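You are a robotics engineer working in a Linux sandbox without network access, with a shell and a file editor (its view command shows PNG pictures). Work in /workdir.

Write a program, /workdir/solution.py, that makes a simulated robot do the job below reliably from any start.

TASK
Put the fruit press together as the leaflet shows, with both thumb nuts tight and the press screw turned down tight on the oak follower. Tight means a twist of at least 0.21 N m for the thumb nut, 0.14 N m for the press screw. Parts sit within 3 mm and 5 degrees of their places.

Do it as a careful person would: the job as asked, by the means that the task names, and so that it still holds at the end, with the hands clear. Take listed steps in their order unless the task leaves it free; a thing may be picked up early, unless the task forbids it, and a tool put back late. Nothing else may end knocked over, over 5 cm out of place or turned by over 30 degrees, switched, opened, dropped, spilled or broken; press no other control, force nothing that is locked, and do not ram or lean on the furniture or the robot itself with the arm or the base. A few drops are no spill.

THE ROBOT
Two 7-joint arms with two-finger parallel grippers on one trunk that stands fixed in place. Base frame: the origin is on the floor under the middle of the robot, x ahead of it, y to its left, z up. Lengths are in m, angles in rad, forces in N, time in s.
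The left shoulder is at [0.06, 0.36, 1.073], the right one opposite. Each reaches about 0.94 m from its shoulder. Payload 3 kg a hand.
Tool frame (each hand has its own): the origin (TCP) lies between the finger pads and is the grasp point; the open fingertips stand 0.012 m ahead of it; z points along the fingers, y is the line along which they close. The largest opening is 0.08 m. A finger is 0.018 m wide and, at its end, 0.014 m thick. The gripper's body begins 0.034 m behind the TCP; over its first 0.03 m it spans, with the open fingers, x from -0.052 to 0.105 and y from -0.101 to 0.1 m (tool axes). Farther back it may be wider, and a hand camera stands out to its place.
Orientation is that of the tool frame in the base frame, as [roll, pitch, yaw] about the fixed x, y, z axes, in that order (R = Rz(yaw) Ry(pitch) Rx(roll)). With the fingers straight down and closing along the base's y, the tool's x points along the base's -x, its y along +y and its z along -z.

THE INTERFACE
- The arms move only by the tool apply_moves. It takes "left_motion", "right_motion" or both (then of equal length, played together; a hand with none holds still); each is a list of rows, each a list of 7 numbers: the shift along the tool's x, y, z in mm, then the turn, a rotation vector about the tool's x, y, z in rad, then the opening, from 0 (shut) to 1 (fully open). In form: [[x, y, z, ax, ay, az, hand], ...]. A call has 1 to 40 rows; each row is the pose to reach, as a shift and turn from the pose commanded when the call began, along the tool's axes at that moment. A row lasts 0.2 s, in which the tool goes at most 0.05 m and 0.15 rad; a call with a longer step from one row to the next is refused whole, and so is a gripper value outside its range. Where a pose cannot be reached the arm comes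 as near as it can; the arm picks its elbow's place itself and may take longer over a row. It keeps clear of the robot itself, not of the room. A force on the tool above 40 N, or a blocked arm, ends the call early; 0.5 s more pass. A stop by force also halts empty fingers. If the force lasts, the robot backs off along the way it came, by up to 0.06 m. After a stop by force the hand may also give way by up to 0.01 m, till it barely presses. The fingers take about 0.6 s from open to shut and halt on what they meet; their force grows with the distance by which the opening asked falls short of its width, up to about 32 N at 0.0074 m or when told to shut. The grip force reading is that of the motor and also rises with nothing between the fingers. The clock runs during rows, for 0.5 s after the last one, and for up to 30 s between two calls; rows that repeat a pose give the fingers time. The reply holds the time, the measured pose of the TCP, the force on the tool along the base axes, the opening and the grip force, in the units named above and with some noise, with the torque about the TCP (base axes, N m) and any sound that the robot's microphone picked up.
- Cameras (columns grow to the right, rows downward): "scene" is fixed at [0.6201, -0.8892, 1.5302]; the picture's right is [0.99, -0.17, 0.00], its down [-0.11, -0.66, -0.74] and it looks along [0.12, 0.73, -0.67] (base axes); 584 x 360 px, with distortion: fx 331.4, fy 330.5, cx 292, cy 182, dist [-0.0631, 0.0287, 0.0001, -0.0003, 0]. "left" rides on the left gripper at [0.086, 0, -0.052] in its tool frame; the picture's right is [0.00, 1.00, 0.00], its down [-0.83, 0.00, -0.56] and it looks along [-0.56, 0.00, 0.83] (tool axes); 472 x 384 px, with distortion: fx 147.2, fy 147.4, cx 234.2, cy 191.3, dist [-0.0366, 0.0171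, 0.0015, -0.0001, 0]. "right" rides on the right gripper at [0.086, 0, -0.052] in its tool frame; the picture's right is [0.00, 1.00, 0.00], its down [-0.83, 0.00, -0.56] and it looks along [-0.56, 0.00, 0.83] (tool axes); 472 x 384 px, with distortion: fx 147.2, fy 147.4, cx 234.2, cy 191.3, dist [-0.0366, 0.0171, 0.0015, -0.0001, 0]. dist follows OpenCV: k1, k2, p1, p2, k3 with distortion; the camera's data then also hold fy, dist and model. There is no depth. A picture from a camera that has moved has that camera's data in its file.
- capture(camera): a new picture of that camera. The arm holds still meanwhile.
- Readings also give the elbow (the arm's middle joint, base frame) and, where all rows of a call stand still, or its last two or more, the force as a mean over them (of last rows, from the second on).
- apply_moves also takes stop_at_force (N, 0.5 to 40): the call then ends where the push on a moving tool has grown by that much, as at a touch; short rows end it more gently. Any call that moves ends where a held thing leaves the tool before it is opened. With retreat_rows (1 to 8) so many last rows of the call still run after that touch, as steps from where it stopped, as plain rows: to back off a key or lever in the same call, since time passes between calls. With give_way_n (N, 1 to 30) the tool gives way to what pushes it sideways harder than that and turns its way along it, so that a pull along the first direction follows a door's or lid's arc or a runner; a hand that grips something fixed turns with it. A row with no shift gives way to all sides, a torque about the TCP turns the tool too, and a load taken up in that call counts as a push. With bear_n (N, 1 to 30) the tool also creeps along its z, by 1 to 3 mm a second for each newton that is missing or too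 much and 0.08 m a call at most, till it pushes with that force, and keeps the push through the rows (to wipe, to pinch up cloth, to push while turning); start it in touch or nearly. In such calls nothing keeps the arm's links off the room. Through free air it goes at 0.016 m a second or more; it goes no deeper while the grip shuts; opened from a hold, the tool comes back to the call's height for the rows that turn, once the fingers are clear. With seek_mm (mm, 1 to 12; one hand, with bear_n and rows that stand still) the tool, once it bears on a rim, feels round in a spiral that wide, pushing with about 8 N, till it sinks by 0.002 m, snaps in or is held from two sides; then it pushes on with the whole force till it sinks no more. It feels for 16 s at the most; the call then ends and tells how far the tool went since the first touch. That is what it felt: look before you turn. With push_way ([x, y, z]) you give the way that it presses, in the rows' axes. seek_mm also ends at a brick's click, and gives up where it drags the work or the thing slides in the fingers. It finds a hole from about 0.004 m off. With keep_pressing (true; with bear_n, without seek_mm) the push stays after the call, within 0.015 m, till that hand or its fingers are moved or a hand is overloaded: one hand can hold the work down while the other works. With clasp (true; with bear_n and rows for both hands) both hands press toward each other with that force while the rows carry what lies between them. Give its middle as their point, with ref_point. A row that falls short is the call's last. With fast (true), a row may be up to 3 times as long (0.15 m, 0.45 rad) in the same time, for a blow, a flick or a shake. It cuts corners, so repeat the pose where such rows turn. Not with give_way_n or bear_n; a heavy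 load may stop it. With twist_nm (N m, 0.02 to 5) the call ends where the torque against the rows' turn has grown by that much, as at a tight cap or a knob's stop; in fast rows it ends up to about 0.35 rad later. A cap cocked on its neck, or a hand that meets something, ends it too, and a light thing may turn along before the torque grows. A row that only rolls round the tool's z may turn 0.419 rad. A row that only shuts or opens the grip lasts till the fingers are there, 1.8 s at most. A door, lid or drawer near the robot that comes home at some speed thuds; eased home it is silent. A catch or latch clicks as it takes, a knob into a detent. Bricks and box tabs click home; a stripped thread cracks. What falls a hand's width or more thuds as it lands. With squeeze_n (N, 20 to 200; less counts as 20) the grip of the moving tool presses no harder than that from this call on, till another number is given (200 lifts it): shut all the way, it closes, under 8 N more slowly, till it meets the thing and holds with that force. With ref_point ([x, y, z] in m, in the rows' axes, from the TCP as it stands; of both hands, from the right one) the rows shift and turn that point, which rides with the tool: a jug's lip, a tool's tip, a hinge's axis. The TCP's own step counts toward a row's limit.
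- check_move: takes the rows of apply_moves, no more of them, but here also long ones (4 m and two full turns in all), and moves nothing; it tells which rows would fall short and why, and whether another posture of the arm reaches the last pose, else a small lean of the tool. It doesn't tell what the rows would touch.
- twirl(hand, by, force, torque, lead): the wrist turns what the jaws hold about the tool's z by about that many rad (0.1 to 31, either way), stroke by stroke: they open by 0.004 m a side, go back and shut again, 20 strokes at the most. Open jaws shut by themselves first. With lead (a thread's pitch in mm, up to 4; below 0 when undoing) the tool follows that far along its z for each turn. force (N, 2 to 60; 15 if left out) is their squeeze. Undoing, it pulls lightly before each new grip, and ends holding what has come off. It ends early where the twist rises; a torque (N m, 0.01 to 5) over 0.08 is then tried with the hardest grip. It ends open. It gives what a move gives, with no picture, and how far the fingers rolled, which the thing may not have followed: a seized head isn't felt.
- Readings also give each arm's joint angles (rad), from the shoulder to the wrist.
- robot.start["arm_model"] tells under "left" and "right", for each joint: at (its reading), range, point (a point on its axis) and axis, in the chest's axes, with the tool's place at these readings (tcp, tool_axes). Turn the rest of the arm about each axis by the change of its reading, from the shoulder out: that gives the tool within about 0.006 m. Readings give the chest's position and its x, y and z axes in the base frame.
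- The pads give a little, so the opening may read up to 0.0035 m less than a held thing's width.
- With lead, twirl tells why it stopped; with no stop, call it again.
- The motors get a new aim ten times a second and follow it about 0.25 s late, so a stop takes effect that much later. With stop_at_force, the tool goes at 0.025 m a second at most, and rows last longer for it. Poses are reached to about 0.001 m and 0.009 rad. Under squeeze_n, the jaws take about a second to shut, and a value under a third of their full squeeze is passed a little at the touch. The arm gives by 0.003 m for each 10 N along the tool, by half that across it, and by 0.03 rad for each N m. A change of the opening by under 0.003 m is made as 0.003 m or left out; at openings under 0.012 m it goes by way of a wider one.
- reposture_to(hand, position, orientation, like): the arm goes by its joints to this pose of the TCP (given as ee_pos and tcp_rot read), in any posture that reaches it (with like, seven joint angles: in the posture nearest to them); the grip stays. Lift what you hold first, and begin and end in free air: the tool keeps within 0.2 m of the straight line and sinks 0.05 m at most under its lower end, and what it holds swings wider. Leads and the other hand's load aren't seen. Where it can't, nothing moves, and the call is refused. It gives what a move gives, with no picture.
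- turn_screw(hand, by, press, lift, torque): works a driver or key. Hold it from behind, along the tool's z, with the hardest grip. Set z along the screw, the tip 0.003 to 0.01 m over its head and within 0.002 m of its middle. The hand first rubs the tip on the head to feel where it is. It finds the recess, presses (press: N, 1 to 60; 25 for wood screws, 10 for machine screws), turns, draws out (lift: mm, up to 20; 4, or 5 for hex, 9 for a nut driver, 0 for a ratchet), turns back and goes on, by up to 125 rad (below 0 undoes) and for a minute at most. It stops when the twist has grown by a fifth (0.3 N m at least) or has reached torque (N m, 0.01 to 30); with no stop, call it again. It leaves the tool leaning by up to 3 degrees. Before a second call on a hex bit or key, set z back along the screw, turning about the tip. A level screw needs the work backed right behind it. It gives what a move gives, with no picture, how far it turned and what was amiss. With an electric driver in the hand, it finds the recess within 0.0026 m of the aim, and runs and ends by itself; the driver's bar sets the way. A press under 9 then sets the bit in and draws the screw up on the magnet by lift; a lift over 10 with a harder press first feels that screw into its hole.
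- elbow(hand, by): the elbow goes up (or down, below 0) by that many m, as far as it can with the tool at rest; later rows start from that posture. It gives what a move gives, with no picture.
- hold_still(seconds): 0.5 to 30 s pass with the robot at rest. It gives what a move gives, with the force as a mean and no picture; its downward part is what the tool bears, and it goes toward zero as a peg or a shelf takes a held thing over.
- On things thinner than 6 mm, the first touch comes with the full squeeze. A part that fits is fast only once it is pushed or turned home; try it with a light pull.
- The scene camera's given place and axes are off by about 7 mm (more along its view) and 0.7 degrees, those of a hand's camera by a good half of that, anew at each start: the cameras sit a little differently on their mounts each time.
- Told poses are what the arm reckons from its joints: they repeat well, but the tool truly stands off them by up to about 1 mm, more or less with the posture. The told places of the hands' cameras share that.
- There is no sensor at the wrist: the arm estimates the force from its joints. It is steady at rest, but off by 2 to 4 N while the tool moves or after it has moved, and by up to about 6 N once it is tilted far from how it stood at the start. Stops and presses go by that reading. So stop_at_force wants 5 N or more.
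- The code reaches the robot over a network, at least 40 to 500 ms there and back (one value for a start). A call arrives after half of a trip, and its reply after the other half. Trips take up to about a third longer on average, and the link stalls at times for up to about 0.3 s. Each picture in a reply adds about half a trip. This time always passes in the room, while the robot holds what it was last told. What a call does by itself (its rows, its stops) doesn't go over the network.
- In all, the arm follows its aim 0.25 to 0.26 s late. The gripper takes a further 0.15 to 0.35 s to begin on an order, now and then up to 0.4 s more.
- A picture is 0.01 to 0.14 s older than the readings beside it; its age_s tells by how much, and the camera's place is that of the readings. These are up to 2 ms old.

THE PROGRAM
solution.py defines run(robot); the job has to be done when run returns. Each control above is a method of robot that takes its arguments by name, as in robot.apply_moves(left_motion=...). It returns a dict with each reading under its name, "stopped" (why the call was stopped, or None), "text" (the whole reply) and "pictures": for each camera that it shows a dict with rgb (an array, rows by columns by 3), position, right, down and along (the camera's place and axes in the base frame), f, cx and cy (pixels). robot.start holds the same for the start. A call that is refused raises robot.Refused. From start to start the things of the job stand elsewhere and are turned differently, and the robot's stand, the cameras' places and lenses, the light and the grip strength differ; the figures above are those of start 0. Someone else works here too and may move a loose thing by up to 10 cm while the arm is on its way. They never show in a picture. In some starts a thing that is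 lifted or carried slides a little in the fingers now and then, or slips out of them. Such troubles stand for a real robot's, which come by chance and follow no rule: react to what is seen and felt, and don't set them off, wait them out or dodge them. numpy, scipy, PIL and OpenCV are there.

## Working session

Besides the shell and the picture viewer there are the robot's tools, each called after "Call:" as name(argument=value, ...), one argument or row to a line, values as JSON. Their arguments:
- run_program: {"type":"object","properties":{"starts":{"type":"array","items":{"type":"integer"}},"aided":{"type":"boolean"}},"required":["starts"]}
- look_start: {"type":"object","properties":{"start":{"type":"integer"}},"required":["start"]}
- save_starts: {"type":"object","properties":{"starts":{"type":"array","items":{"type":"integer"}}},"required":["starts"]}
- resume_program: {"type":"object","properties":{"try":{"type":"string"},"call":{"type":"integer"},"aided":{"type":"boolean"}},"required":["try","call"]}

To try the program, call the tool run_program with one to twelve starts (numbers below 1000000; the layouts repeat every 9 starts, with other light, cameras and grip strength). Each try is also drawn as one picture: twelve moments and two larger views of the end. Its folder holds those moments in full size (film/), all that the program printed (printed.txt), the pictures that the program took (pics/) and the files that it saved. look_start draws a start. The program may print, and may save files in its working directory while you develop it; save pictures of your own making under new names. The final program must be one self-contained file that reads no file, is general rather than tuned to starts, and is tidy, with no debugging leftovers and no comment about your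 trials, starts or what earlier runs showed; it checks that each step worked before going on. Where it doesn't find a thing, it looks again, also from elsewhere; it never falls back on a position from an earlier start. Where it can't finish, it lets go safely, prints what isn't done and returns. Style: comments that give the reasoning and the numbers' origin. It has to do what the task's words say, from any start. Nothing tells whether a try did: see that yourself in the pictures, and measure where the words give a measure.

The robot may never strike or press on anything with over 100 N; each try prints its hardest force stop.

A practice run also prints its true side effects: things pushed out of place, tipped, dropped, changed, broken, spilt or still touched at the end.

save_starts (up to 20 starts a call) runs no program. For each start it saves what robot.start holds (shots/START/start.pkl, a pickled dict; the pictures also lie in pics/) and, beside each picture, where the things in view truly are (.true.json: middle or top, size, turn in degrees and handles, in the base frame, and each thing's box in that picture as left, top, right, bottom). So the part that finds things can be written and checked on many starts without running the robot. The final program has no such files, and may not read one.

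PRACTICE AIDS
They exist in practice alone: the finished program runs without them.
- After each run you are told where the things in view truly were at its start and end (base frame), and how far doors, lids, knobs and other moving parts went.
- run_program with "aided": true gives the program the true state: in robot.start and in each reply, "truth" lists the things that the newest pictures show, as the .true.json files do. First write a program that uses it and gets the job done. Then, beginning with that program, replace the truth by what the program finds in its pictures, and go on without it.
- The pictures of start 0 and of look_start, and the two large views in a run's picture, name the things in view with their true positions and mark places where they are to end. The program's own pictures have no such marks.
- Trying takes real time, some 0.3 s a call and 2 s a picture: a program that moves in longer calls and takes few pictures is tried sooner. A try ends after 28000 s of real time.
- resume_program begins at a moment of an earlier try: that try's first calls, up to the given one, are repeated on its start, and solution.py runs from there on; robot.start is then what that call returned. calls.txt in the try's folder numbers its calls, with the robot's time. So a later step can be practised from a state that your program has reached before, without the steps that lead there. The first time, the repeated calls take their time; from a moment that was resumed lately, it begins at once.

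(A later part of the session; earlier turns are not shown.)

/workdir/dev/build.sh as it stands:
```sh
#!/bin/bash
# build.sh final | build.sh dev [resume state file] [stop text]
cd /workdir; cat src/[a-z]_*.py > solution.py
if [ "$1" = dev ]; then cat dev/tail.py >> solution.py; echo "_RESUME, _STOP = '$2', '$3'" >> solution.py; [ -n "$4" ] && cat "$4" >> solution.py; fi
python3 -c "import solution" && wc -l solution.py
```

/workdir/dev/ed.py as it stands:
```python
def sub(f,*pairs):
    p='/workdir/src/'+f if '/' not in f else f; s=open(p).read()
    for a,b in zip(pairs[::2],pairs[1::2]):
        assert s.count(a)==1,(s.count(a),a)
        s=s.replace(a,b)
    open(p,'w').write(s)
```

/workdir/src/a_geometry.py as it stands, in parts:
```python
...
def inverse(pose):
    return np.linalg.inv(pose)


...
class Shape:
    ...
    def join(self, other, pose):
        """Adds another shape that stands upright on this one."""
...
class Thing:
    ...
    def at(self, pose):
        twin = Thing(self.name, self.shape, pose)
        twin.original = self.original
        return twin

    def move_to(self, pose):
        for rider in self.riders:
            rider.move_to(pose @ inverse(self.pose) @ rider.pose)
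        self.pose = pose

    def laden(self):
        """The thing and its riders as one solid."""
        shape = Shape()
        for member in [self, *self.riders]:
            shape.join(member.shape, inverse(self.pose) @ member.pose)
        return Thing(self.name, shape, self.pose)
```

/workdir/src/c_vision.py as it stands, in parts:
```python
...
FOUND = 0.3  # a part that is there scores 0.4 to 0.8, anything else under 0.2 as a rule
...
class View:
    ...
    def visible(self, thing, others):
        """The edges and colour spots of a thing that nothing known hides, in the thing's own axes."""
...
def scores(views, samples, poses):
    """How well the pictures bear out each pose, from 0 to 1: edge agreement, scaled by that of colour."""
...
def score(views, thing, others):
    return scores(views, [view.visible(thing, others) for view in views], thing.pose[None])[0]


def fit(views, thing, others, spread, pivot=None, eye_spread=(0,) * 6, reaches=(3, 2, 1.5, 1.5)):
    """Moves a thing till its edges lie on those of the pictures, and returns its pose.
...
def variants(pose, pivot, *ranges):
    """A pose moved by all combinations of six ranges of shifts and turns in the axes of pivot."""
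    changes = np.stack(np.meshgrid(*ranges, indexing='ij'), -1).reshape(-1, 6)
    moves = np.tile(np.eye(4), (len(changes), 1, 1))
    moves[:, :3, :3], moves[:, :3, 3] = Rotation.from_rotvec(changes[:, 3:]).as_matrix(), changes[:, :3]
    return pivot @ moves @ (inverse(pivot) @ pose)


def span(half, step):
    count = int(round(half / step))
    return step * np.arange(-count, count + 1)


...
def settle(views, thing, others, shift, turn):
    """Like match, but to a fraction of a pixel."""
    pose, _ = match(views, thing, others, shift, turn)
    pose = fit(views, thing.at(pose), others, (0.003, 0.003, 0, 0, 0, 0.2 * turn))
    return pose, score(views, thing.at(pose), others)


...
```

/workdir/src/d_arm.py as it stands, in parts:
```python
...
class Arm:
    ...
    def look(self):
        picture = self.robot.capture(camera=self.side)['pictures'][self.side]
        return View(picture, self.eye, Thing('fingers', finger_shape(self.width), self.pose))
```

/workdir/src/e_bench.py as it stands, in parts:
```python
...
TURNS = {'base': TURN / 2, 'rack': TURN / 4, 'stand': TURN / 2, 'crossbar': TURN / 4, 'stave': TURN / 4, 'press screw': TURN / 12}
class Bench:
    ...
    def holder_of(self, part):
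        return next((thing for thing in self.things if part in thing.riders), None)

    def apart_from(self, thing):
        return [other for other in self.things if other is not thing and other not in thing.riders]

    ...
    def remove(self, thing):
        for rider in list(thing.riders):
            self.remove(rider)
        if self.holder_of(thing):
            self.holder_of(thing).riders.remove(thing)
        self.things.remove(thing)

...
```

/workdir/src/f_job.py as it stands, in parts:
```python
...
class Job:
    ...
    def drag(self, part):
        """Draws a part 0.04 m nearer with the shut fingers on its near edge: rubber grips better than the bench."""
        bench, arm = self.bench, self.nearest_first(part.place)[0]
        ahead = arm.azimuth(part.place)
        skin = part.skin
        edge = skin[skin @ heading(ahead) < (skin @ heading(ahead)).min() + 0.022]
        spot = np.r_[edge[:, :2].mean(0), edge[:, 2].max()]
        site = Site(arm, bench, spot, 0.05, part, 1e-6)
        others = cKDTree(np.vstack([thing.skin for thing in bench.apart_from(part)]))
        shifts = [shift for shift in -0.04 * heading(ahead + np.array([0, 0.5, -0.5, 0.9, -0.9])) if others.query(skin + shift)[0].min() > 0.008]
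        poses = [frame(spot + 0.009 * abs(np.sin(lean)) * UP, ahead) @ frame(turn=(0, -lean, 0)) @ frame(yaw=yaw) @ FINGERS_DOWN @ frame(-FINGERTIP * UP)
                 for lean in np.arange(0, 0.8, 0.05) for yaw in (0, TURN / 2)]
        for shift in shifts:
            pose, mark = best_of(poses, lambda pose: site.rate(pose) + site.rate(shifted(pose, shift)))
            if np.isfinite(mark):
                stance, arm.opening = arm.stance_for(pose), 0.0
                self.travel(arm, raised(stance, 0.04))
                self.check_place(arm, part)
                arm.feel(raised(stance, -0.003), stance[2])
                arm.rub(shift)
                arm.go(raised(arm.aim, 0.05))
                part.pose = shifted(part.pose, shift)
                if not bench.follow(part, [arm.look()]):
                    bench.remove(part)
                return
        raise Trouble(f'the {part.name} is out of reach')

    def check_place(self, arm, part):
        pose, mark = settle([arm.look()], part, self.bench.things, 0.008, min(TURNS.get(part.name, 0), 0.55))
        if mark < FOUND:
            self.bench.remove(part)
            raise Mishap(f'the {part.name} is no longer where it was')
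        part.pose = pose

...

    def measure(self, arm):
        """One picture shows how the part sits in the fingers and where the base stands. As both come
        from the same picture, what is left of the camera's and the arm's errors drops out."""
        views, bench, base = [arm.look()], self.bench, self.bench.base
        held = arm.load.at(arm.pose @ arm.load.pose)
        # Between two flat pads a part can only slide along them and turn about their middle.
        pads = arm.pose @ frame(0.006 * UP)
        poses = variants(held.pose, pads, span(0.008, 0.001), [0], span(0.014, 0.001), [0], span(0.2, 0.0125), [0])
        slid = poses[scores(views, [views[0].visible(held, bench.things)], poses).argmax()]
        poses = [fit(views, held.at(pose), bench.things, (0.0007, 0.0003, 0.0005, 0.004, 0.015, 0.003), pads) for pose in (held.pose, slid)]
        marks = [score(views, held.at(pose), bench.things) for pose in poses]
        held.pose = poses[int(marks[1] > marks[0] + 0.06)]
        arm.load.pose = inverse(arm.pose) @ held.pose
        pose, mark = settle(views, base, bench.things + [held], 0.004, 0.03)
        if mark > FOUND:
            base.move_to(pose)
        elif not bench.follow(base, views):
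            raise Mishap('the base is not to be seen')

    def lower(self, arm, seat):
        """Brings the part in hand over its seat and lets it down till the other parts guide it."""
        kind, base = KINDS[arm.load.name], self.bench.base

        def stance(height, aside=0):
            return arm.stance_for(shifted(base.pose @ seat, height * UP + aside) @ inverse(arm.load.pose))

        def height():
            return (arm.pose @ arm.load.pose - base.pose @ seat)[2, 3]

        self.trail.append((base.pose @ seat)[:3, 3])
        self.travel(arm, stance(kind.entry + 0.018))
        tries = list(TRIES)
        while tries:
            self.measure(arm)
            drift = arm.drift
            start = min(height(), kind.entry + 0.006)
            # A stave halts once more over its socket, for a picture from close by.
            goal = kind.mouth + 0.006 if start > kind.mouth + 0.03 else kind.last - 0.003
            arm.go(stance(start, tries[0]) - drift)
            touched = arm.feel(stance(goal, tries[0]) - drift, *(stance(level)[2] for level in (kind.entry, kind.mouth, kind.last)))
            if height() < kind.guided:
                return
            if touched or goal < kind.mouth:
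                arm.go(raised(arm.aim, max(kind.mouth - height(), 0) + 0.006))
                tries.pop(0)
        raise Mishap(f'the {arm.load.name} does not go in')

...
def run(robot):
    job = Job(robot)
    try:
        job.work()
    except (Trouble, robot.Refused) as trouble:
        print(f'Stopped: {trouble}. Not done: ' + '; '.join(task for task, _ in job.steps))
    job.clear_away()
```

```bash
cd /workdir; python3 - <<'E'
import sys; sys.path.insert(0,'dev')
from ed import sub
sub('f_job.py',
'''        pose, mark = settle([arm.look()], part, self.bench.things, 0.008, min(TURNS.get(part.name, 0), 0.55))
        if mark < FOUND:
''','''        bench, views, holder = self.bench, [arm.look()], self.bench.holder_of(part)
        if holder:
            pose, mark = settle(views, holder.laden(), bench.apart_from(holder), 0.008, 0.1)
            if mark > FOUND:
                holder.move_to(pose)
        if holder and part.name != 'press screw':
            pose, mark = part.pose, score(views, part, bench.things)
        else:
            pose, mark = settle(views, part, bench.things, 0.008, min(TURNS.get(part.name, 0), 0.55))
        if mark < FOUND:
''',
'''        poses = variants(held.pose, pads, span(0.008, 0.001), [0], span(0.014, 0.001), [0], span(0.2, 0.0125), [0])
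        slid = poses[scores(views, [views[0].visible(held, bench.things)], poses).argmax()]
        poses = [fit(views, held.at(pose), bench.things, (0.0007, 0.0003, 0.0005, 0.004, 0.015, 0.003), pads) for pose in (held.pose, slid)]
        marks = [score(views, held.at(pose), bench.things) for pose in poses]
        held.pose = poses[int(marks[1] > marks[0] + 0.06)]
''','''        if first:
            held.pose = fit(views, held, bench.things, (0.0007, 0.0003, 0.0003, 0.003, 0.005, 0.003), pads)
''','def measure(self, arm):','def measure(self, arm, first):',
'''            self.measure(arm)
''','''            self.measure(arm, height() > kind.entry + 0.012)
''',
'''        bench.remove(part)
        arm.load, arm.load_width = part.at(inverse(grip)), arm.width
''','''        bench.remove(part)
        arm.load, arm.load_width = part.at(inverse(grip)), arm.width
        arm.look()
''')
sub('f_job.py',"""f'Stopped: {trouble}. Not done: ' + '; '.join(task for task, _ in job.steps))""","""f'Stopped: {trouble}. Not done: ' + '; '.join(task for task, _ in job.steps[:1]))""")
E
dev/build.sh dev
```

```text
1557 solution.py
```

Call:
run_program(
  starts=[0,1,2,3,4,5,6,7,8],
)

```text
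start 0: the program ran to its end; ended at 641 s after 315 calls; force stops 0; side effects: none; picture: runs/020_start0/film.png
truly, at the start (base frame, m): press base middle [0.753, -0.043, 0.843], turned -81.0 degrees; pierced drain disc middle [0.91, 0.425, 0.748], turned -96.0 degrees; basket stave middle [0.627, 0.289, 0.8], turned -99.0 degrees; basket stave middle [0.616, 0.228, 0.8], turned -99.0 degrees; basket stave middle [0.678, 0.281, 0.8], turned -99.0 degrees; basket stave middle [0.668, 0.22, 0.8], turned -99.0 degrees; basket stave middle [0.729, 0.272, 0.8], turned -99.0 degrees; basket stave middle [0.719, 0.211, 0.8], turned -99.0 degrees; basket stave middle [0.631, -0.271, 0.8], turned -84.0 degrees; basket stave middle [0.638, -0.333, 0.8], turned -84.0 degrees; basket stave middle [0.683, -0.266, 0.8], turned -84.0 degrees; basket stave middle [0.689, -0.327, 0.8], turned -84.0 degrees; basket stave middle [0.734, -0.26, 0.8], turned -84.0 degrees; black hoop middle [0.88, 0.216, 0.75], turned -91.0 degrees; oak follower middle [0.87, -0.297, 0.799], turned -83.0 degrees; red crossbar middle [0.838, -0.424, 0.753], turned 0.0 degrees
truly, at the end (base frame, m): press base middle [0.653, -0.031, 0.843], turned -75.0 degrees; basket stave middle [0.73, -0.049, 0.822], turned -108.0 degrees; basket stave middle [0.678, 0.037, 0.823], turned -10.0 degrees; basket stave middle [0.611, -0.062, 0.822], turned -59.0 degrees; basket stave middle [0.643, 0.031, 0.823], turned -157.0 degrees; basket stave middle [0.638, -0.087, 0.822], turned -26.0 degrees; basket stave middle [0.674, -0.094, 0.822], turned 7.0 degrees; basket stave middle [0.731, -0.011, 0.822], turned -76.0 degrees; basket stave middle [0.602, -0.026, 0.823], turned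 -92.0 degrees; basket stave middle [0.709, -0.079, 0.822], turned -141.0 degrees; basket stave middle [0.613, 0.009, 0.823], turned -125.0 degrees; basket stave middle [0.712, 0.02, 0.823], turned -43.0 degrees; black hoop middle [0.669, -0.03, 0.877], turned -57.0 degrees; oak follower middle [0.668, -0.028, 0.847], turned -24.0 degrees; red crossbar middle [0.838, -0.424, 0.753], turned 0.0 degrees; spacer sleeve middle [0.681, 0.384, 0.788], turned -81.0 degrees
put in follower 1 of 1: the follower is not on its seat
Stopped: no follower is to be seen. Not done: put in follower 1 of 1
calls 315 sim 641.1 real 869

start 1: the program ran to its end; ended at 893 s after 431 calls; force stops 0; side effects: press bar is still touched; picture: runs/020_start1/film.png
truly, at the start (base frame, m): press base middle [0.758, 0.123, 0.843], turned -84.0 degrees; pierced drain disc middle [0.754, 0.598, 0.748], turned -82.0 degrees; basket stave middle [0.567, 0.366, 0.8], turned -59.0 degrees; basket stave middle [0.599, 0.313, 0.8], turned -59.0 degrees; basket stave middle [0.612, 0.393, 0.8], turned -59.0 degrees; basket stave middle [0.644, 0.34, 0.8], turned -59.0 degrees; basket stave middle [0.656, 0.42, 0.8], turned -59.0 degrees; basket stave middle [0.688, 0.367, 0.8], turned -59.0 degrees; basket stave middle [0.696, -0.116, 0.8], turned -74.0 degrees; basket stave middle [0.713, -0.176, 0.8], turned -74.0 degrees; basket stave middle [0.746, -0.102, 0.8], turned -74.0 degrees; basket stave middle [0.763, -0.162, 0.8], turned -74.0 degrees; basket stave middle [0.796, -0.088, 0.8], turned -74.0 degrees; black hoop middle [0.832, 0.403, 0.75], turned -82.0 degrees; oak follower middle [0.912, -0.121, 0.799], turned -79.0 degrees; red crossbar middle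 [0.882, -0.241, 0.753], turned 5.0 degrees
truly, at the end (base frame, m): press base middle [0.647, 0.109, 0.843], turned -84.0 degrees; basket stave middle [0.728, 0.117, 0.822], turned -84.0 degrees; basket stave middle [0.623, 0.057, 0.822], turned -35.0 degrees; basket stave middle [0.682, 0.173, 0.823], turned -18.0 degrees; basket stave middle [0.6, 0.086, 0.822], turned -68.0 degrees; basket stave middle [0.713, 0.15, 0.823], turned -52.0 degrees; basket stave middle [0.72, 0.081, 0.822], turned -117.0 degrees; basket stave middle [0.695, 0.054, 0.822], turned -149.0 degrees; basket stave middle [0.597, 0.123, 0.822], turned -100.0 degrees; basket stave middle [0.646, 0.174, 0.823], turned 14.0 degrees; basket stave middle [0.614, 0.155, 0.823], turned -133.0 degrees; basket stave middle [0.659, 0.044, 0.822], turned 178.0 degrees; black hoop middle [0.662, 0.108, 0.868], turned -139.0 degrees; oak follower middle [0.662, 0.11, 0.847], turned -28.0 degrees; red crossbar middle [0.665, 0.113, 0.978], turned 100.0 degrees; spacer sleeve middle [0.649, 0.234, 0.876], turned -122.0 degrees
put in crossbar 1 of 1: the crossbar had to be brought nearer first
put in crossbar 1 of 1: the base is not to be seen
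put in crossbar 1 of 1: the base is not to be seen
put in crossbar 1 of 1: the base is not to be seen
put in crossbar 1 of 1: the base is not to be seen
put in crossbar 1 of 1: the base is not to be seen
put in crossbar 1 of 1: the base is not to be seen
put in crossbar 1 of 1: the base is not to be seen
Stopped: eight attempts have failed. Not done: put in crossbar 1 of 1
calls 431 sim 892.8 real 1472

start 2: the program ran to its end; ended at 3748 s after 541 calls; force stops 0; side effects: none; picture: runs/020_start2/film.png
truly, at the start (base frame, m): press base middle [0.804, 0.026, 0.843], turned -98.0 degrees; pierced drain disc middle [0.839, 0.467, 0.748], turned -77.0 degrees; basket stave middle [0.615, 0.343, 0.8], turned -107.0 degrees; basket stave middle [0.598, 0.283, 0.8], turned -107.0 degrees; basket stave middle [0.665, 0.328, 0.8], turned -107.0 degrees; basket stave middle [0.648, 0.269, 0.8], turned -107.0 degrees; basket stave middle [0.715, 0.313, 0.8], turned -107.0 degrees; basket stave middle [0.697, 0.254, 0.8], turned -107.0 degrees; basket stave middle [0.657, -0.208, 0.8], turned -85.0 degrees; basket stave middle [0.662, -0.27, 0.8], turned -85.0 degrees; basket stave middle [0.709, -0.204, 0.8], turned -85.0 degrees; basket stave middle [0.714, -0.266, 0.8], turned -85.0 degrees; basket stave middle [0.761, -0.2, 0.8], turned -85.0 degrees; black hoop middle [0.857, 0.306, 0.75], turned -86.0 degrees; oak follower middle [0.91, -0.221, 0.799], turned -94.0 degrees; red crossbar middle [0.878, -0.343, 0.753], turned 9.0 degrees
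truly, at the end (base frame, m): press base middle [0.665, 0.01, 0.843], turned -108.0 degrees; basket stave middle [0.721, -0.045, 0.822], turned -141.0 degrees; basket stave middle [0.622, -0.029, 0.822], turned -58.0 degrees; basket stave middle [0.65, -0.053, 0.822], turned -26.0 degrees; basket stave middle [0.612, 0.007, 0.822], turned -91.0 degrees; basket stave middle [0.689, 0.071, 0.822], turned -9.0 degrees; basket stave middle [0.686, -0.06, 0.822], turned -173.0 degrees; basket stave middle [0.742, -0.014, 0.822], turned -108.0 degrees; basket stave middle [0.652, 0.067, 0.822], turned -157.0 degrees; basket stave middle [0.742, 0.024, 0.822], turned -75.0 degrees; black hoop middle [0.678, 0.006, 0.867], turned -102.0 degrees; oak follower middle [0.679, 0.006, 0.847], turned -3.0 degrees; red crossbar middle [0.679, 0.006, 0.925], turned -108.0 degrees; spacer sleeve middle [0.64, -0.113, 0.876], turned -150.0 degrees; thumb nut middle [0.641, -0.113, 0.938], turned -125.0 degrees; thumb nut middle [0.716, 0.125, 0.938], turned -100.0 degrees
tighten thumb nut 1 of 2: the thumb nut is not tight on its seat
tighten thumb nut 1 of 2: the thumb nut is not tight on its seat
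tighten thumb nut 1 of 2: the thumb nut is not tight on its seat
tighten thumb nut 2 of 2: the thumb nut is not tight on its seat
tighten thumb nut 2 of 2: the thumb nut is not tight on its seat
tighten thumb nut 2 of 2: the thumb nut is not tight on its seat
tighten thumb nut 2 of 2: the thumb nut is not tight on its seat
calls 541 sim 3747.6 real 7943

start 3: the program ran to its end; ended at 617 s after 310 calls; force stops 0; side effects: none; picture: runs/020_start3/film.png
truly, at the start (base frame, m): press base middle [0.814, -0.13, 0.843], turned -95.0 degrees; pierced drain disc middle [0.942, 0.291, 0.748], turned -99.0 degrees; basket stave middle [0.664, 0.158, 0.8], turned -97.0 degrees; basket stave middle [0.657, 0.096, 0.8], turned -97.0 degrees; basket stave middle [0.715, 0.152, 0.8], turned -97.0 degrees; basket stave middle [0.708, 0.09, 0.8], turned -97.0 degrees; basket stave middle [0.767, 0.146, 0.8], turned -97.0 degrees; basket stave middle [0.76, 0.084, 0.8], turned -97.0 degrees; basket stave middle [0.62, -0.374, 0.8], turned -100.0 degrees; basket stave middle [0.609, -0.435, 0.8], turned -100.0 degrees; basket stave middle [0.671, -0.383, 0.8], turned -100.0 degrees; basket stave middle [0.66, -0.444, 0.8], turned -100.0 degrees; basket stave middle [0.722, -0.393, 0.8], turned -100.0 degrees; black hoop middle [0.897, 0.11, 0.75], turned -97.0 degrees; oak follower middle [0.867, -0.418, 0.799], turned -96.0 degrees; red crossbar middle [0.698, -0.532, 0.753], turned -7.0 degrees
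truly, at the end (base frame, m): press base middle [0.644, -0.106, 0.843], turned -93.0 degrees; basket stave middle [0.594, -0.121, 0.822], turned -77.0 degrees; basket stave middle [0.646, -0.17, 0.823], turned -11.0 degrees; basket stave middle [0.613, -0.153, 0.823], turned -44.0 degrees; basket stave middle [0.653, -0.041, 0.822], turned 5.0 degrees; basket stave middle [0.689, -0.048, 0.822], turned -28.0 degrees; basket stave middle [0.618, -0.054, 0.822], turned 38.0 degrees; basket stave middle [0.711, -0.144, 0.823], turned -126.0 degrees; basket stave middle [0.724, -0.11, 0.823], turned -93.0 degrees; basket stave middle [0.682, -0.166, 0.823], turned -159.0 degrees; basket stave middle [0.596, -0.085, 0.822], turned -109.0 degrees; basket stave middle [0.715, -0.074, 0.822], turned -60.0 degrees; black hoop middle [0.657, -0.103, 0.874], turned -112.0 degrees; oak follower middle [0.659, -0.106, 0.847], turned -54.0 degrees; red crossbar middle [0.698, -0.532, 0.753], turned -7.0 degrees; spacer sleeve middle [0.683, 0.242, 0.788], turned -78.0 degrees
put in drain disc 1 of 1: the drain disc had to be brought nearer first
put in follower 1 of 1: the follower is not on its seat
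Stopped: no follower is to be seen. Not done: put in follower 1 of 1
calls 310 sim 616.6 real 807

start 4: the program ran to its end; ended at 103 s after 50 calls; force stops 0; side effects: none; picture: runs/020_start4/film.png
truly, at the start (base frame, m): press base middle [0.765, 0.011, 0.843], turned -79.0 degrees; pierced drain disc middle [0.849, 0.514, 0.748], turned -107.0 degrees; basket stave middle [0.611, 0.319, 0.8], turned -82.0 degrees; basket stave middle [0.62, 0.258, 0.8], turned -82.0 degrees; basket stave middle [0.662, 0.327, 0.8], turned -82.0 degrees; basket stave middle [0.671, 0.265, 0.8], turned -82.0 degrees; basket stave middle [0.714, 0.334, 0.8], turned -82.0 degrees; basket stave middle [0.723, 0.273, 0.8], turned -82.0 degrees; basket stave middle [0.652, -0.209, 0.8], turned -83.0 degrees; basket stave middle [0.659, -0.27, 0.8], turned -83.0 degrees; basket stave middle [0.704, -0.202, 0.8], turned -83.0 degrees; basket stave middle [0.711, -0.264, 0.8], turned -83.0 degrees; basket stave middle [0.755, -0.196, 0.8], turned -83.0 degrees; black hoop middle [0.873, 0.304, 0.75], turned -95.0 degrees; oak follower middle [0.86, -0.212, 0.799], turned -83.0 degrees; red crossbar middle [0.772, -0.336, 0.753], turned 8.0 degrees
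truly, at the end (base frame, m): press base middle [0.765, 0.011, 0.843], turned -79.0 degrees; pierced drain disc middle [0.849, 0.514, 0.748], turned -107.0 degrees; basket stave middle [0.611, 0.319, 0.8], turned -82.0 degrees; basket stave middle [0.62, 0.258, 0.8], turned -82.0 degrees; basket stave middle [0.662, 0.327, 0.8], turned -82.0 degrees; basket stave middle [0.671, 0.265, 0.8], turned -82.0 degrees; basket stave middle [0.714, 0.334, 0.8], turned -82.0 degrees; basket stave middle [0.723, 0.273, 0.8], turned -82.0 degrees; basket stave middle [0.652, -0.209, 0.8], turned -83.0 degrees; basket stave middle [0.659, -0.27, 0.8], turned -83.0 degrees; basket stave middle [0.704, -0.202, 0.8], turned -83.0 degrees; basket stave middle [0.711, -0.264, 0.8], turned -83.0 degrees; basket stave middle [0.755, -0.196, 0.8], turned -83.0 degrees; black hoop middle [0.873, 0.304, 0.75], turned -95.0 degrees; oak follower middle [0.86, -0.212, 0.799], turned -83.0 degrees; red crossbar middle [0.772, -0.336, 0.753], turned 8.0 degrees
find the parts and draw the base within reach of both hands: the base is not to be seen
find the parts and draw the base within reach of both hands: the base is not to be seen
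find the parts and draw the base within reach of both hands: the base is not to be seen
find the parts and draw the base within reach of both hands: the base is not to be seen
find the parts and draw the base within reach of both hands: the base is not to be seen
find the parts and draw the base within reach of both hands: the base is not to be seen
find the parts and draw the base within reach of both hands: the base is not to be seen
find the parts and draw the base within reach of both hands: the base is not to be seen
Stopped: eight attempts have failed. Not done: find the parts and draw the base within reach of both hands
calls 50 sim 103.0 real 160

start 5: the program ran to its end; ended at 541 s after 270 calls; force stops 0; side effects: none; picture: runs/020_start5/film.png
truly, at the start (base frame, m): press base middle [0.779, -0.075, 0.843], turned -103.0 degrees; pierced drain disc middle [0.908, 0.369, 0.748], turned -105.0 degrees; basket stave middle [0.633, 0.208, 0.8], turned -83.0 degrees; basket stave middle [0.64, 0.146, 0.8], turned -83.0 degrees; basket stave middle [0.684, 0.214, 0.8], turned -83.0 degrees; basket stave middle [0.692, 0.152, 0.8], turned -83.0 degrees; basket stave middle [0.736, 0.22, 0.8], turned -83.0 degrees; basket stave middle [0.743, 0.158, 0.8], turned -83.0 degrees; basket stave middle [0.635, -0.312, 0.8], turned -96.0 degrees; basket stave middle [0.628, -0.374, 0.8], turned -96.0 degrees; basket stave middle [0.687, -0.318, 0.8], turned -96.0 degrees; basket stave middle [0.68, -0.38, 0.8], turned -96.0 degrees; basket stave middle [0.738, -0.324, 0.8], turned -96.0 degrees; black hoop middle [0.883, 0.201, 0.75], turned -88.0 degrees; oak follower middle [0.914, -0.334, 0.799], turned -92.0 degrees; red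 crossbar middle [0.798, -0.454, 0.753], turned -3.0 degrees
truly, at the end (base frame, m): press base middle [0.669, -0.066, 0.843], turned -108.0 degrees; pierced drain disc middle [0.683, -0.071, 0.778], turned -63.0 degrees; basket stave middle [0.654, -0.13, 0.823], turned -26.0 degrees; basket stave middle [0.747, -0.053, 0.822], turned -75.0 degrees; basket stave middle [0.627, -0.105, 0.822], turned -59.0 degrees; basket stave middle [0.657, -0.01, 0.822], turned 23.0 degrees; basket stave middle [0.617, -0.069, 0.822], turned -91.0 degrees; basket stave middle [0.694, -0.006, 0.822], turned -9.0 degrees; basket stave middle [0.725, -0.121, 0.822], turned -140.0 degrees; basket stave middle [0.628, -0.374, 0.8], turned -96.0 degrees; basket stave middle [0.728, -0.022, 0.822], turned -42.0 degrees; basket stave middle [0.679, -0.38, 0.8], turned -96.0 degrees; basket stave middle [0.684, -0.208, 0.775], turned -168.0 degrees; black hoop middle [0.883, 0.201, 0.75], turned -88.0 degrees; oak follower middle [0.914, -0.334, 0.799], turned -92.0 degrees; red crossbar middle [0.798, -0.454, 0.753], turned -3.0 degrees
put in stave 2 of 11: the stave slipped out of the fingers
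put in stave 4 of 11: the stave slipped out of the fingers
put in stave 4 of 11: the stave is no longer where it was
put in stave 4 of 11: the stave is no longer where it was
put in stave 7 of 11: the stave slipped out of the fingers
put in stave 9 of 11: the stave slipped out of the fingers
put in stave 9 of 11: the fingers did not close on the stave
put in stave 9 of 11: the fingers did not close on the stave
put in stave 9 of 11: the fingers did not close on the stave
put in stave 9 of 11: the fingers did not close on the stave
put in stave 9 of 11: the fingers did not close on the stave
put in stave 9 of 11: the fingers did not close on the stave
put in stave 9 of 11: the fingers did not close on the stave
Stopped: eight attempts have failed. Not done: put in stave 9 of 11
calls 270 sim 541.1 real 714

start 6: the program ran to its end; ended at 665 s after 319 calls; force stops 0; side effects: none; picture: runs/020_start6/film.png
truly, at the start (base frame, m): press base middle [0.773, -0.078, 0.843], turned -95.0 degrees; pierced drain disc middle [0.908, 0.356, 0.748], turned -85.0 degrees; basket stave middle [0.664, 0.262, 0.8], turned -102.0 degrees; basket stave middle [0.651, 0.202, 0.8], turned -102.0 degrees; basket stave middle [0.715, 0.251, 0.8], turned -102.0 degrees; basket stave middle [0.702, 0.191, 0.8], turned -102.0 degrees; basket stave middle [0.766, 0.24, 0.8], turned -102.0 degrees; basket stave middle [0.753, 0.18, 0.8], turned -102.0 degrees; basket stave middle [0.661, -0.289, 0.8], turned -90.0 degrees; basket stave middle [0.66, -0.351, 0.8], turned -90.0 degrees; basket stave middle [0.713, -0.289, 0.8], turned -90.0 degrees; basket stave middle [0.712, -0.351, 0.8], turned -90.0 degrees; basket stave middle [0.765, -0.289,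 0.8], turned -90.0 degrees; black hoop middle [0.904, 0.18, 0.75], turned -92.0 degrees; oak follower middle [0.869, -0.316, 0.799], turned -88.0 degrees; red crossbar middle [0.856, -0.448, 0.753], turned -1.0 degrees
truly, at the end (base frame, m): press base middle [0.675, -0.066, 0.843], turned -93.0 degrees; basket stave middle [0.626, -0.081, 0.823], turned -77.0 degrees; basket stave middle [0.676, -0.13, 0.823], turned -11.0 degrees; basket stave middle [0.644, -0.113, 0.823], turned -44.0 degrees; basket stave middle [0.684, -0.001, 0.822], turned -175.0 degrees; basket stave middle [0.72, -0.009, 0.822], turned -28.0 degrees; basket stave middle [0.649, -0.015, 0.822], turned 38.0 degrees; basket stave middle [0.742, -0.105, 0.823], turned -126.0 degrees; basket stave middle [0.755, -0.071, 0.822], turned -94.0 degrees; basket stave middle [0.713, -0.127, 0.823], turned -159.0 degrees; basket stave middle [0.627, -0.045, 0.823], turned -110.0 degrees; basket stave middle [0.747, -0.035, 0.822], turned -60.0 degrees; black hoop middle [0.691, -0.063, 0.875], turned -95.0 degrees; oak follower middle [0.689, -0.067, 0.847], turned -66.0 degrees; red crossbar middle [0.856, -0.448, 0.753], turned -1.0 degrees; spacer sleeve middle [0.651, 0.359, 0.788], turned -100.0 degrees
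put in follower 1 of 1: the follower slipped out of the fingers
put in follower 1 of 1: the follower is not on its seat
Stopped: no follower is to be seen. Not done: put in follower 1 of 1
calls 319 sim 664.7 real 875

start 7: the program ran to its end; ended at 2273 s after 587 calls; force stops 0; side effects: none; picture: runs/020_start7/film.png
truly, at the start (base frame, m): press base middle [0.74, -0.011, 0.843], turned -92.0 degrees; pierced drain disc middle [0.892, 0.417, 0.748], turned -84.0 degrees; basket stave middle [0.632, 0.252, 0.8], turned -76.0 degrees; basket stave middle [0.647, 0.191, 0.8], turned -76.0 degrees; basket stave middle [0.683, 0.264, 0.8], turned -76.0 degrees; basket stave middle [0.697, 0.204, 0.8], turned -76.0 degrees; basket stave middle [0.733, 0.276, 0.8], turned -76.0 degrees; basket stave middle [0.748, 0.216, 0.8], turned -76.0 degrees; basket stave middle [0.621, -0.216, 0.8], turned -91.0 degrees; basket stave middle [0.62, -0.278, 0.8], turned -91.0 degrees; basket stave middle [0.673, -0.217, 0.8], turned -91.0 degrees; basket stave middle [0.672, -0.279, 0.8], turned -91.0 degrees; basket stave middle [0.725, -0.218, 0.8], turned -91.0 degrees; black hoop middle [0.922, 0.246, 0.75], turned -82.0 degrees; oak follower middle [0.828, -0.247, 0.799], turned -84.0 degrees; red crossbar middle [0.783, -0.412, 0.753], turned 3.0 degrees
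truly, at the end (base frame, m): press base middle [0.659, -0.017, 0.843], turned -94.0 degrees; basket stave middle [0.627, -0.065, 0.822], turned -45.0 degrees; basket stave middle [0.669, 0.047, 0.822], turned 4.0 degrees; basket stave middle [0.609, -0.032, 0.822], turned -78.0 degrees; basket stave middle [0.659, -0.082, 0.822], turned -13.0 degrees; basket stave middle [0.705, 0.039, 0.822], turned -29.0 degrees; basket stave middle [0.732, 0.013, 0.822], turned -62.0 degrees; basket stave middle [0.739, -0.023, 0.822], turned -94.0 degrees; basket stave middle [0.696, -0.08, 0.822], turned -160.0 degrees; basket stave middle [0.612, 0.005, 0.822], turned -111.0 degrees; basket stave middle [0.634, 0.034, 0.822], turned -143.0 degrees; black hoop middle [0.674, -0.018, 0.867], turned -101.0 degrees; oak follower middle [0.674, -0.019, 0.847], turned -88.0 degrees; red crossbar middle [0.673, -0.018, 0.925], turned -95.0 degrees; spacer sleeve middle [0.683, 0.107, 0.876], turned -134.0 degrees; spacer sleeve middle [0.663, -0.143, 0.876], turned -118.0 degrees
find the parts and draw the base within reach of both hands: the base is not to be seen
put in crossbar 1 of 1: the base is not to be seen
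put in crossbar 1 of 1: the base is not to be seen
put in crossbar 1 of 1: the base is not to be seen
put in thumb nut 2 of 2: the thumb nut does not go in
tighten thumb nut 1 of 2: the thumb nut is not tight on its seat
tighten thumb nut 2 of 2: the thumb nut is not tight on its seat
calls 587 sim 2273.4 real 4407

start 8: the program ran to its end; ended at 530 s after 256 calls; force stops 0; side effects: press follower is still touched; picture: runs/020_start8/film.png
truly, at the start (base frame, m): press base middle [0.807, 0.117, 0.843], turned -78.0 degrees; pierced drain disc middle [0.854, 0.593, 0.748], turned -104.0 degrees; basket stave middle [0.587, 0.35, 0.8], turned -75.0 degrees; basket stave middle [0.603, 0.29, 0.8], turned -75.0 degrees; basket stave middle [0.638, 0.363, 0.8], turned -75.0 degrees; basket stave middle [0.653, 0.303, 0.8], turned -75.0 degrees; basket stave middle [0.688, 0.376, 0.8], turned -75.0 degrees; basket stave middle [0.704, 0.316, 0.8], turned -75.0 degrees; basket stave middle [0.711, -0.115, 0.8], turned -102.0 degrees; basket stave middle [0.698, -0.176, 0.8], turned -102.0 degrees; basket stave middle [0.762, -0.126, 0.8], turned -102.0 degrees; basket stave middle [0.749, -0.186, 0.8], turned -102.0 degrees; basket stave middle [0.813, -0.136, 0.8], turned -102.0 degrees; black hoop middle [0.848, 0.403, 0.75], turned -84.0 degrees; oak follower middle [0.92, -0.12, 0.799], turned -83.0 degrees; red crossbar middle [0.819, -0.28, 0.753], turned 9.0 degrees
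truly, at the end (base frame, m): press base middle [0.666, 0.102, 0.843], turned -75.0 degrees; pierced drain disc middle [0.679, 0.107, 0.778], turned -164.0 degrees; basket stave middle [0.691, 0.171, 0.822], turned -10.0 degrees; basket stave middle [0.624, 0.072, 0.823], turned -59.0 degrees; basket stave middle [0.742, 0.086, 0.823], turned -108.0 degrees; basket stave middle [0.721, 0.056, 0.823], turned -141.0 degrees; basket stave middle [0.744, 0.123, 0.823], turned -75.0 degrees; basket stave middle [0.725, 0.155, 0.822], turned -43.0 degrees; basket stave middle [0.687, 0.043, 0.823], turned -173.0 degrees; basket stave middle [0.625, 0.143, 0.822], turned -124.0 degrees; basket stave middle [0.654, 0.167, 0.822], turned -157.0 degrees; basket stave middle [0.614, 0.108, 0.822], turned -92.0 degrees; basket stave middle [0.651, 0.048, 0.823], turned 154.0 degrees; black hoop middle [0.678, 0.109, 0.875], turned -126.0 degrees; oak follower middle [0.68, 0.106, 0.955], turned -23.0 degrees; red crossbar middle [0.819, -0.28, 0.753], turned 9.0 degrees
put in follower 1 of 1: the base is not to be seen
Stopped: there is no room to put the follower down. Not done: put in follower 1 of 1
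calls 256 sim 530.1 real 765
```

```bash
cd /workdir; ls runs | tail -12; for n in 0 1 2 3 5 6 7 8; do echo "--- $n"; grep -E "felt stave" runs/020_start$n/log.txt | awk '{ $1="";$2="";$3="";$4=""; print }' | sed 's/\] \[.*//' | tr -d '[' | awk '$4<22{printf "%s(%s %s %s) ", substr($1,1,1),$2,$3,$4}'; echo; done
```

```text
019_start0
019_start3
019_start5
020_start0
020_start1
020_start2
020_start3
020_start4
020_start5
020_start6
020_start7
020_start8
--- 0
T(-0. 0.4 0.2) T(0.6 0.3 -0.) T(-0.1 -0.2 15.5) T(0.1 -0.2 -0.2) T(0.6 -0.1 0.5) F(0.3 -0.4 0.5) T(0.2 -0.1 16.2) T(0.2 0.1 15.9) T(-0.6 -1. 16.7) T(0.7 -0.1 -0.) F(0.2 -0.1 0.4) T(0. 0.6 -0.2) F(0.9 0. -0.3) T(-0.3 0.4 0.4) T(0. 0.2 0.4) 
--- 1
T(0.6 0.6 16.3) T(0.7 0.1 16.7) T(0.6 -0.5 17.2) T(0.6 0.3 16.5) T(-0.2 0.4 0.8) T(-0.2 0.2 0.7) F(0.2 -0.1 -0.4) T(0.3 0.8 0.6) F(0. -0.6 -0.1) T(-0.3 -0.4 -0.1) F(0.5 0.7 0.2) F(-0.4 -0. 0.3) T(0.3 0.7 -0.1) F(0.2 0.8 0.4) T(0.4 -0.4 15.9) T(-0.1 -0.2 0.5) 
--- 2
F(-0.4 -0.1 0.5) F(0.1 0.1 0.4) F(0.6 0.3 0.3) T(-0.3 -0.4 -0.1) F(-0.1 -0.4 -0.3) T(0.1 0.5 0.) T(0.1 0.1 0.5) F(0.5 0.5 0.5) F(0.4 0.1 0.3) F(0. 0.5 0.6) T(-0.6 0.4 0.3) 
--- 3
F(-0.7 -0. 0.3) T(0.3 -0.9 16.8) F(-0.7 -0.5 0.8) F(-0.1 0.1 0.2) T(-0.5 -0.4 0.7) T(-0.5 0.3 0.2) F(0.2 -0.4 -0.2) T(0.4 -0.5 0.5) F(0.1 -0.4 0.2) F(0.5 0.1 0.) T(0.2 0.2 0.) T(0. 0.1 0.4) 
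--- 5
F(-0. -0.1 0.5) T(-0.1 -0.5 0.3) T(-0.3 -0.3 0.) F(0.4 -0.4 -0.1) F(-0. -0.5 0.3) F(0.6 0.4 0.4) T(-0.2 0.2 0.4) F(0.9 -0.2 0.1) 
--- 6
F(0.2 0.3 0.4) T(-0.5 -1. 15.9) T(0.2 -0.3 -0.) T(-0. 0.4 0.2) F(0.1 -0.1 -0.1) T(-0.4 -0.1 15.4) T(0.2 -1. -0.5) T(-0.7 -0. 16.2) T(-0.2 0.4 0.6) F(0.2 -0.1 -0.1) T(0.2 0.5 -0.1) F(0.1 -0.3 0.4) T(0.3 0.2 0.2) T(0. -0.2 0.) 
--- 7
F(0.3 -0.1 0.3) T(0.5 0.1 0.4) T(-0.3 0.3 0.6) T(-0.1 -0.7 -0.4) F(0.2 -0.6 -0.2) T(-0.2 -0.2 -0.2) F(0.5 0.2 0.2) T(0.3 0. 0.5) F(0.2 0.6 -0.2) T(0.9 1. 0.6) F(0.1 0.2 0.2) 
--- 8
F(0.1 0.1 0.3) F(0.4 0.1 0.1) F(-0. -0.5 0.3) F(0.5 -0.3 0.1) F(-0.2 0.3 0.5) T(0.1 0.2 0.5) F(0.3 0.5 -0.1) F(0.2 0.2 0.5) F(0.1 -0.1 -2.2) T(0.4 0.4 15.8) T(-0.3 -0.3 0.4) T(-0. -0.6 -0.4) 
```

```bash
cd /workdir; for n in 0 2 7; do echo "--- $n"; sed -n '/===== put in hoop/,$p' runs/020_start$n/log.txt | grep -vE "  apply|look|adopt|twirl" | cut -c1-110 | head -$([ $n = 0 ] && echo 24 || ([ $n = 2 ] && echo 130 || echo 0)); done
```

```text
--- 0
[244 488] ===== put in hoop 1 of 1
[244 488] take hoop left [ 0.814  0.235  0.764 -1.833  0.     0.   ]
[247 497] settle hoop [-0.9  0.   0. ] [0. 0. 0.] 0.57
[251 501] lower hoop [-0.     0.     0.117] [ 0.601 -0.045  0.881 -1.317  0.     0.   ]
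[253 507] settle base [0.  0.1 0. ] [ 0.  0. 10.] 0.49
[253 507] inhand hoop [ 0.2  1.2 -0.4] [8. 1. 1.]
[255 511] felt hoop True [-0.4 -1.  11.5] [-4. -4. -0.]
[258 514] inspect hoop [-0.3 -0.9 10.7] [  2. -22.  -0.]
[258 514] ===== put in follower 1 of 1
[258 514] take follower right [ 0.87  -0.296  0.849  0.262  0.217  0.058]
[261 523] settle follower [-1.  -0.9  0. ] [0. 0. 0.] 0.58
[265 528] lower follower [0.     0.     0.0475] [ 0.667 -0.029  0.896  1.312  0.058  0.218]
[267 533] settle base [-0.1  0.1  0. ] [  0.   0. -10.] 0.50
[267 533] inhand follower [-0.5  0.   0.2] [-1.  2.  0.]
[269 541] felt follower True [ 0.5 -1.   1.1] [-3. -3.  1.]
[272 544] inspect follower None
[272 544] !!!!! Mishap the follower is not on its seat
[272 544] ===== put in follower 1 of 1
[274 548] search follower [ 1.0538 -0.2083  0.7408] 0.00 up [0. 0. 1.] score 0.08
[276 551] search follower [ 1.0615 -0.109   0.7408] 0.00 up [0. 0. 1.] score 0.06
[278 556] search follower [ 1.0667 -0.1133  0.7408] 0.00 up [0. 0. 1.] score 0.05
[280 561] search follower [0.7971 0.0882 0.7408] 0.00 up [0. 0. 1.] score 0.03
[282 565] search follower [0.7562 0.0997 0.7408] 0.00 up [0. 0. 1.] score 0.02
[284 569] search follower [ 0.5976 -0.21    0.7408] 0.00 up [0. 0. 1.] score 0.01
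--- 2
[228 450] ===== put in hoop 1 of 1
[228 450] take hoop left [ 0.797  0.271  0.763 -1.047  0.     0.   ]
[231 459] settle hoop [-0.4  0.4  0. ] [0. 0. 0.] 0.55
[235 463] lower hoop [0.    0.    0.117] [ 0.612 -0.009  0.88  -1.342  0.     0.   ]
[237 468] settle base [ 0.4 -0.7  0. ] [0. 0. 2.] 0.57
[237 468] inhand hoop [-0.3  0.4  0.9] [-1. -8.  1.]
[239 472] felt hoop True [-0.   1.2 13.2] [ 3. -4.  0.]
[242 474] inspect hoop [-0.2  1.1  7.5] [-7. -9. -0.]
[242 474] ===== put in follower 1 of 1
[242 474] take follower right [ 0.908 -0.221  0.849  0.262  0.507  0.136]
[245 483] settle follower [-0.7 -0.3  0. ] [0. 0. 0.] 0.47
[249 488] lower follower [ 0.     -0.      0.0475] [ 0.68   0.003  0.897  1.801 -0.12   0.511]
[251 495] settle base [-0.7  4.4  0. ] [ 0.  0. -0.] 0.36
[251 495] inhand follower [0.3 0.5 0.6] [1. 0. 0.]
[253 502] felt follower True [-0.3 -0.6  2.3] [ 4. -5.  2.]
[256 505] inspect follower [-1.1  1.8 -0.2] [-3. -3. -0.]
[256 505] ===== put in sleeve 1 of 2
[256 505] take sleeve left [ 0.594  0.464  0.82  -0.713  0.     0.   ]
[259 514] settle stand [-1.1  0.5  0. ] [0. 0. 2.] 0.47
[263 518] lower sleeve [-0.    -0.125  0.1  ] [ 0.644 -0.11   0.908 -1.34   0.     0.   ]
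[265 524] settle base [ 1.5 -3.6  0. ] [  0.   0. -16.] 0.35
[265 524] inhand sleeve [-0.   0.  -0.2] [-1. -1. -0.]
[267 529] felt sleeve True [-0.1  0.1 62.2] [-0. -1.  5.]
[270 531] inspect sleeve [-1.1  0.2  1.4] [ 1. -0.  0.]
[270 531] ===== put in sleeve 2 of 2
[270 531] take sleeve left [ 0.636  0.456  0.82  -0.449  0.     0.   ]
[272 537] settle stand [-0.3  0.   0. ] [0. 0. 2.] 0.43
[276 541] lower sleeve [0.    0.125 0.1  ] [ 0.719  0.125  0.908 -1.094  0.     0.   ]
[278 546] settle base [-0.2 -1.6  0. ] [ 0.  0. 10.] 0.60
[278 546] inhand sleeve [-0.2 -0.4 -0.1] [-1. -0. -0.]
[280 551] felt sleeve True [-1.   0.7 58.5] [-1. -0. -7.]
[283 553] inspect sleeve [-2.1  0.4  1. ] [-0. -1. -0.]
[283 553] ===== put in crossbar 1 of 1
[283 553] take crossbar right [ 0.876 -0.343  0.756  3.303  0.222  0.036]
[287 564] settle crossbar [-0.1 -0.   0. ] [0. 0. 0.] 0.75
[291 569] lower crossbar [0.    0.    0.172] [ 0.681  0.006  0.928  1.272 -0.066 -0.215]
[293 575] settle base [-0.7  1.7  0. ] [0. 0. 1.] 0.47
[293 575] inhand crossbar [-0.2  0.   0.1] [-0. -0. -0.]
[295 580] felt crossbar True [-0.1  0.6  9.1] [ 5.  5. -2.]
[297 581] settle base [-0.5  0.3  0. ] [0. 0. 1.] 0.49
[297 581] inhand crossbar [0. 0. 0.] [ 0. -0. -0.]
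[299 585] felt crossbar True [-0.8 -0.8 14. ] [-1. -7. -2.]
[301 586] settle base [ 0.  -0.3  0. ] [0. 0. 0.] 0.49
[301 586] inhand crossbar [0. 0. 0.] [ 0. -0. -0.]
[303 592] felt crossbar False [ 0.2  1.  -0.4] [-0. -9. -3.]
[306 595] inspect crossbar [1.7 0.5 0.9] [ 1.  2. -3.]
[306 595] ===== put in thumb nut 1 of 2
[306 595] take thumb nut right [ 0.739 -0.453  0.757  0.524  0.26   0.15 ]
[308 601] settle thumb nut [0.9 0.3 0. ] [0. 0. 0.] 0.62
[312 605] lower thumb nut [0.     0.125  0.1898] [0.715 0.125 0.947 1.013 0.159 0.255]
[314 612] settle base [2.9 0.1 0. ] [ 0.  0. 19.] 0.52
[314 612] inhand thumb nut [0.1 0.1 0.1] [-0.  1. -0.]
[316 616] felt thumb nut True [0.2 0.  7.5] [1. 1. 0.]
[319 618] inspect thumb nut [-0.1  0.3  7.3] [-1. -1. -0.]
[319 618] ===== put in thumb nut 2 of 2
[319 618] take thumb nut right [ 0.801 -0.456  0.755  0.785  0.     0.   ]
[321 624] settle thumb nut [0.5 0.  0. ] [0. 0. 0.] 0.71
[325 628] lower thumb nut [ 0.     -0.125   0.1898] [ 0.648 -0.114  0.945  1.294  0.     0.   ]
[327 633] settle base [-3.5  2.   0. ] [  0.   0. -18.] 0.59
[327 633] inhand thumb nut [-0.3 -0.2 -0.1] [-0.  0.  0.]
[329 636] felt thumb nut True [ 0.1 -1.  15.7] [-2. -4. -0.]
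[331 637] settle base [ 2. -0.  0.] [  0.   0. -12.] 0.64
[331 637] inhand thumb nut [ 0. -0. -0.] [ 0.  0. -0.]
[333 641] felt thumb nut True [-0.7 -0.  15.6] [-3.  8.  4.]
[335 642] settle base [-1.1  0.5  0. ] [0. 0. 5.] 0.62
[335 642] inhand thumb nut [-0. -0. -0.] [0. 0. 0.]
[337 645] felt thumb nut True [ 0.8 -0.4 16.6] [-2. -4. -2.]
[339 646] settle base [-0.  -0.1  0. ] [0. 0. 3.] 0.62
[339 646] inhand thumb nut [-0.  0.  0.] [ 0.  0. -0.]
[341 649] felt thumb nut True [ 1.2  1.2 16.5] [ 4.  4. -4.]
[343 650] settle base [-0.3 -0.2  0. ] [0. 0. 0.] 0.61
[343 650] inhand thumb nut [ 0. -0.  0.] [-0.  0.  0.]
[345 653] felt thumb nut True [ 0.3  1.  16.7] [-2. -4.  4.]
[347 654] settle base [ 0.2 -0.   0. ] [0. 0. 0.] 0.63
[347 654] inhand thumb nut [-0. -0.  0.] [0. 0. 0.]
[349 658] felt thumb nut True [-0.9 -0.7 15.1] [-2. -4.  3.]
[351 659] settle base [-0.   0.2  0. ] [0. 0. 1.] 0.64
[351 659] inhand thumb nut [-0. -0.  0.] [ 0.  0. -0.]
[353 662] felt thumb nut True [-1.1 -1.1 14.9] [ 5.  3. -6.]
[355 663] settle base [-0.3 -0.3  0. ] [0. 0. 2.] 0.64
[355 663] inhand thumb nut [ 0. -0.  0.] [-0. -0. -0.]
[357 666] felt thumb nut True [-0.3 -0.9 15.5] [-2. -4.  0.]
[359 667] settle base [ 0.3 -0.   0. ] [ 0.  0. -0.] 0.64
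[359 667] inhand thumb nut [-0.  0.  0.] [ 0. -0.  0.]
[361 671] felt thumb nut True [ 2.5 -0.3 16.6] [-3.  8.  0.]
[363 672] settle base [-0.4  0.1  0. ] [0. 0. 0.] 0.63
[363 672] inhand thumb nut [-0. -0.  0.] [ 0. -0.  0.]
[365 675] felt thumb nut True [ 1.6  1.3 16.4] [-2. -4. -0.]
[367 676] settle base [0.1 0.  0. ] [0. 0. 1.] 0.61
[367 676] inhand thumb nut [0. 0. 0.] [ 0. -0. -0.]
[369 679] felt thumb nut True [ 1.3  1.3 16.7] [ 4.  2. -1.]
[371 680] settle base [-0.4 -0.2  0. ] [0. 0. 0.] 0.61
[371 680] inhand thumb nut [-0. -0. -0.] [-0. -0.  0.]
[373 683] felt thumb nut True [-0.3  2.6 16.5] [-2. -3. -1.]
[375 684] settle base [1.3 0.1 0. ] [  0.   0. -11.] 0.63
[375 684] inhand thumb nut [-0.  0.  0.] [-0. -0. -0.]
[377 688] felt thumb nut True [-0.8 -0.2 15.3] [1. 2. 1.]
[379 689] settle base [-0.3  0.   0. ] [0. 0. 4.] 0.65
[379 689] inhand thumb nut [0. 0. 0.] [-0. -0. -0.]
[381 692] felt thumb nut True [-1.5 -1.3  8.1] [1. 2. 6.]
[384 711] inspect thumb nut [ 0.  -0.1  5.2] [-1.  0.  0.]
[384 711] ===== tighten thumb nut 1 of 2
[387 719] settle thumb nut [-2.5 -1.4  0. ] [ 0. -0. -0.] 0.45
[401 1084] inspect thumb nut [-0.1 -0.2  0.1] [ 0. -3.  0.]
[401 1084] !!!!! Mishap the thumb nut is not tight on its seat
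[401 1084] ===== tighten thumb nut 1 of 2
[403 1088] settle thumb nut [ 0.1  0.1 -0. ] [ 0. -0.  0.] 0.43
[417 1399] inspect thumb nut [ 0.9 -0.2 -0. ] [-0.  1. -0.]
[417 1399] !!!!! Mishap the thumb nut is not tight on its seat
[417 1399] ===== tighten thumb nut 1 of 2
[419 1402] settle thumb nut [-0.9  0.9  0. ] [-0.  0. -0.] 0.45
[433 1828] inspect thumb nut [-0.1 -0.   0.1] [-1. -1. -0.]
[433 1828] !!!!! Mishap the thumb nut is not tight on its seat
[433 1828] ===== tighten thumb nut 1 of 2
[435 1829] settle thumb nut [-0.  0.  0.] [-0. -0.  0.] 0.44
[443 1920] inspect thumb nut [0.1 0.  0.2] [-2.  0. -0.]
[443 1920] ===== tighten thumb nut 2 of 2
[446 1927] settle thumb nut [0.3 0.  0. ] [ 0. -0. -0.] 0.42
[459 2287] inspect thumb nut [-1.9 -1.5 -0.1] [ 1. -2.  0.]
[459 2287] !!!!! Mishap the thumb nut is not tight on its seat
[459 2287] ===== tighten thumb nut 2 of 2
[461 2290] settle thumb nut [ 0.4  0.2 -0. ] [-0.  0. -0.] 0.38
[472 2676] inspect thumb nut [-0.9  0.5  0.7] [-2.  1. -0.]
[472 2676] !!!!! Mishap the thumb nut is not tight on its seat
[472 2676] ===== tighten thumb nut 2 of 2
[474 2682] settle thumb nut [-0.8 -0.7 -0. ] [ 0. -0. -0.] 0.39
[487 3024] inspect thumb nut [ 0.7 -0.4 -0.8] [-2. -1.  0.]
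[487 3024] !!!!! Mishap the thumb nut is not tight on its seat
[487 3024] ===== tighten thumb nut 2 of 2
[489 3029] settle thumb nut [0.7 1.6 0. ] [-0.  0.  0.] 0.41
--- 7
```

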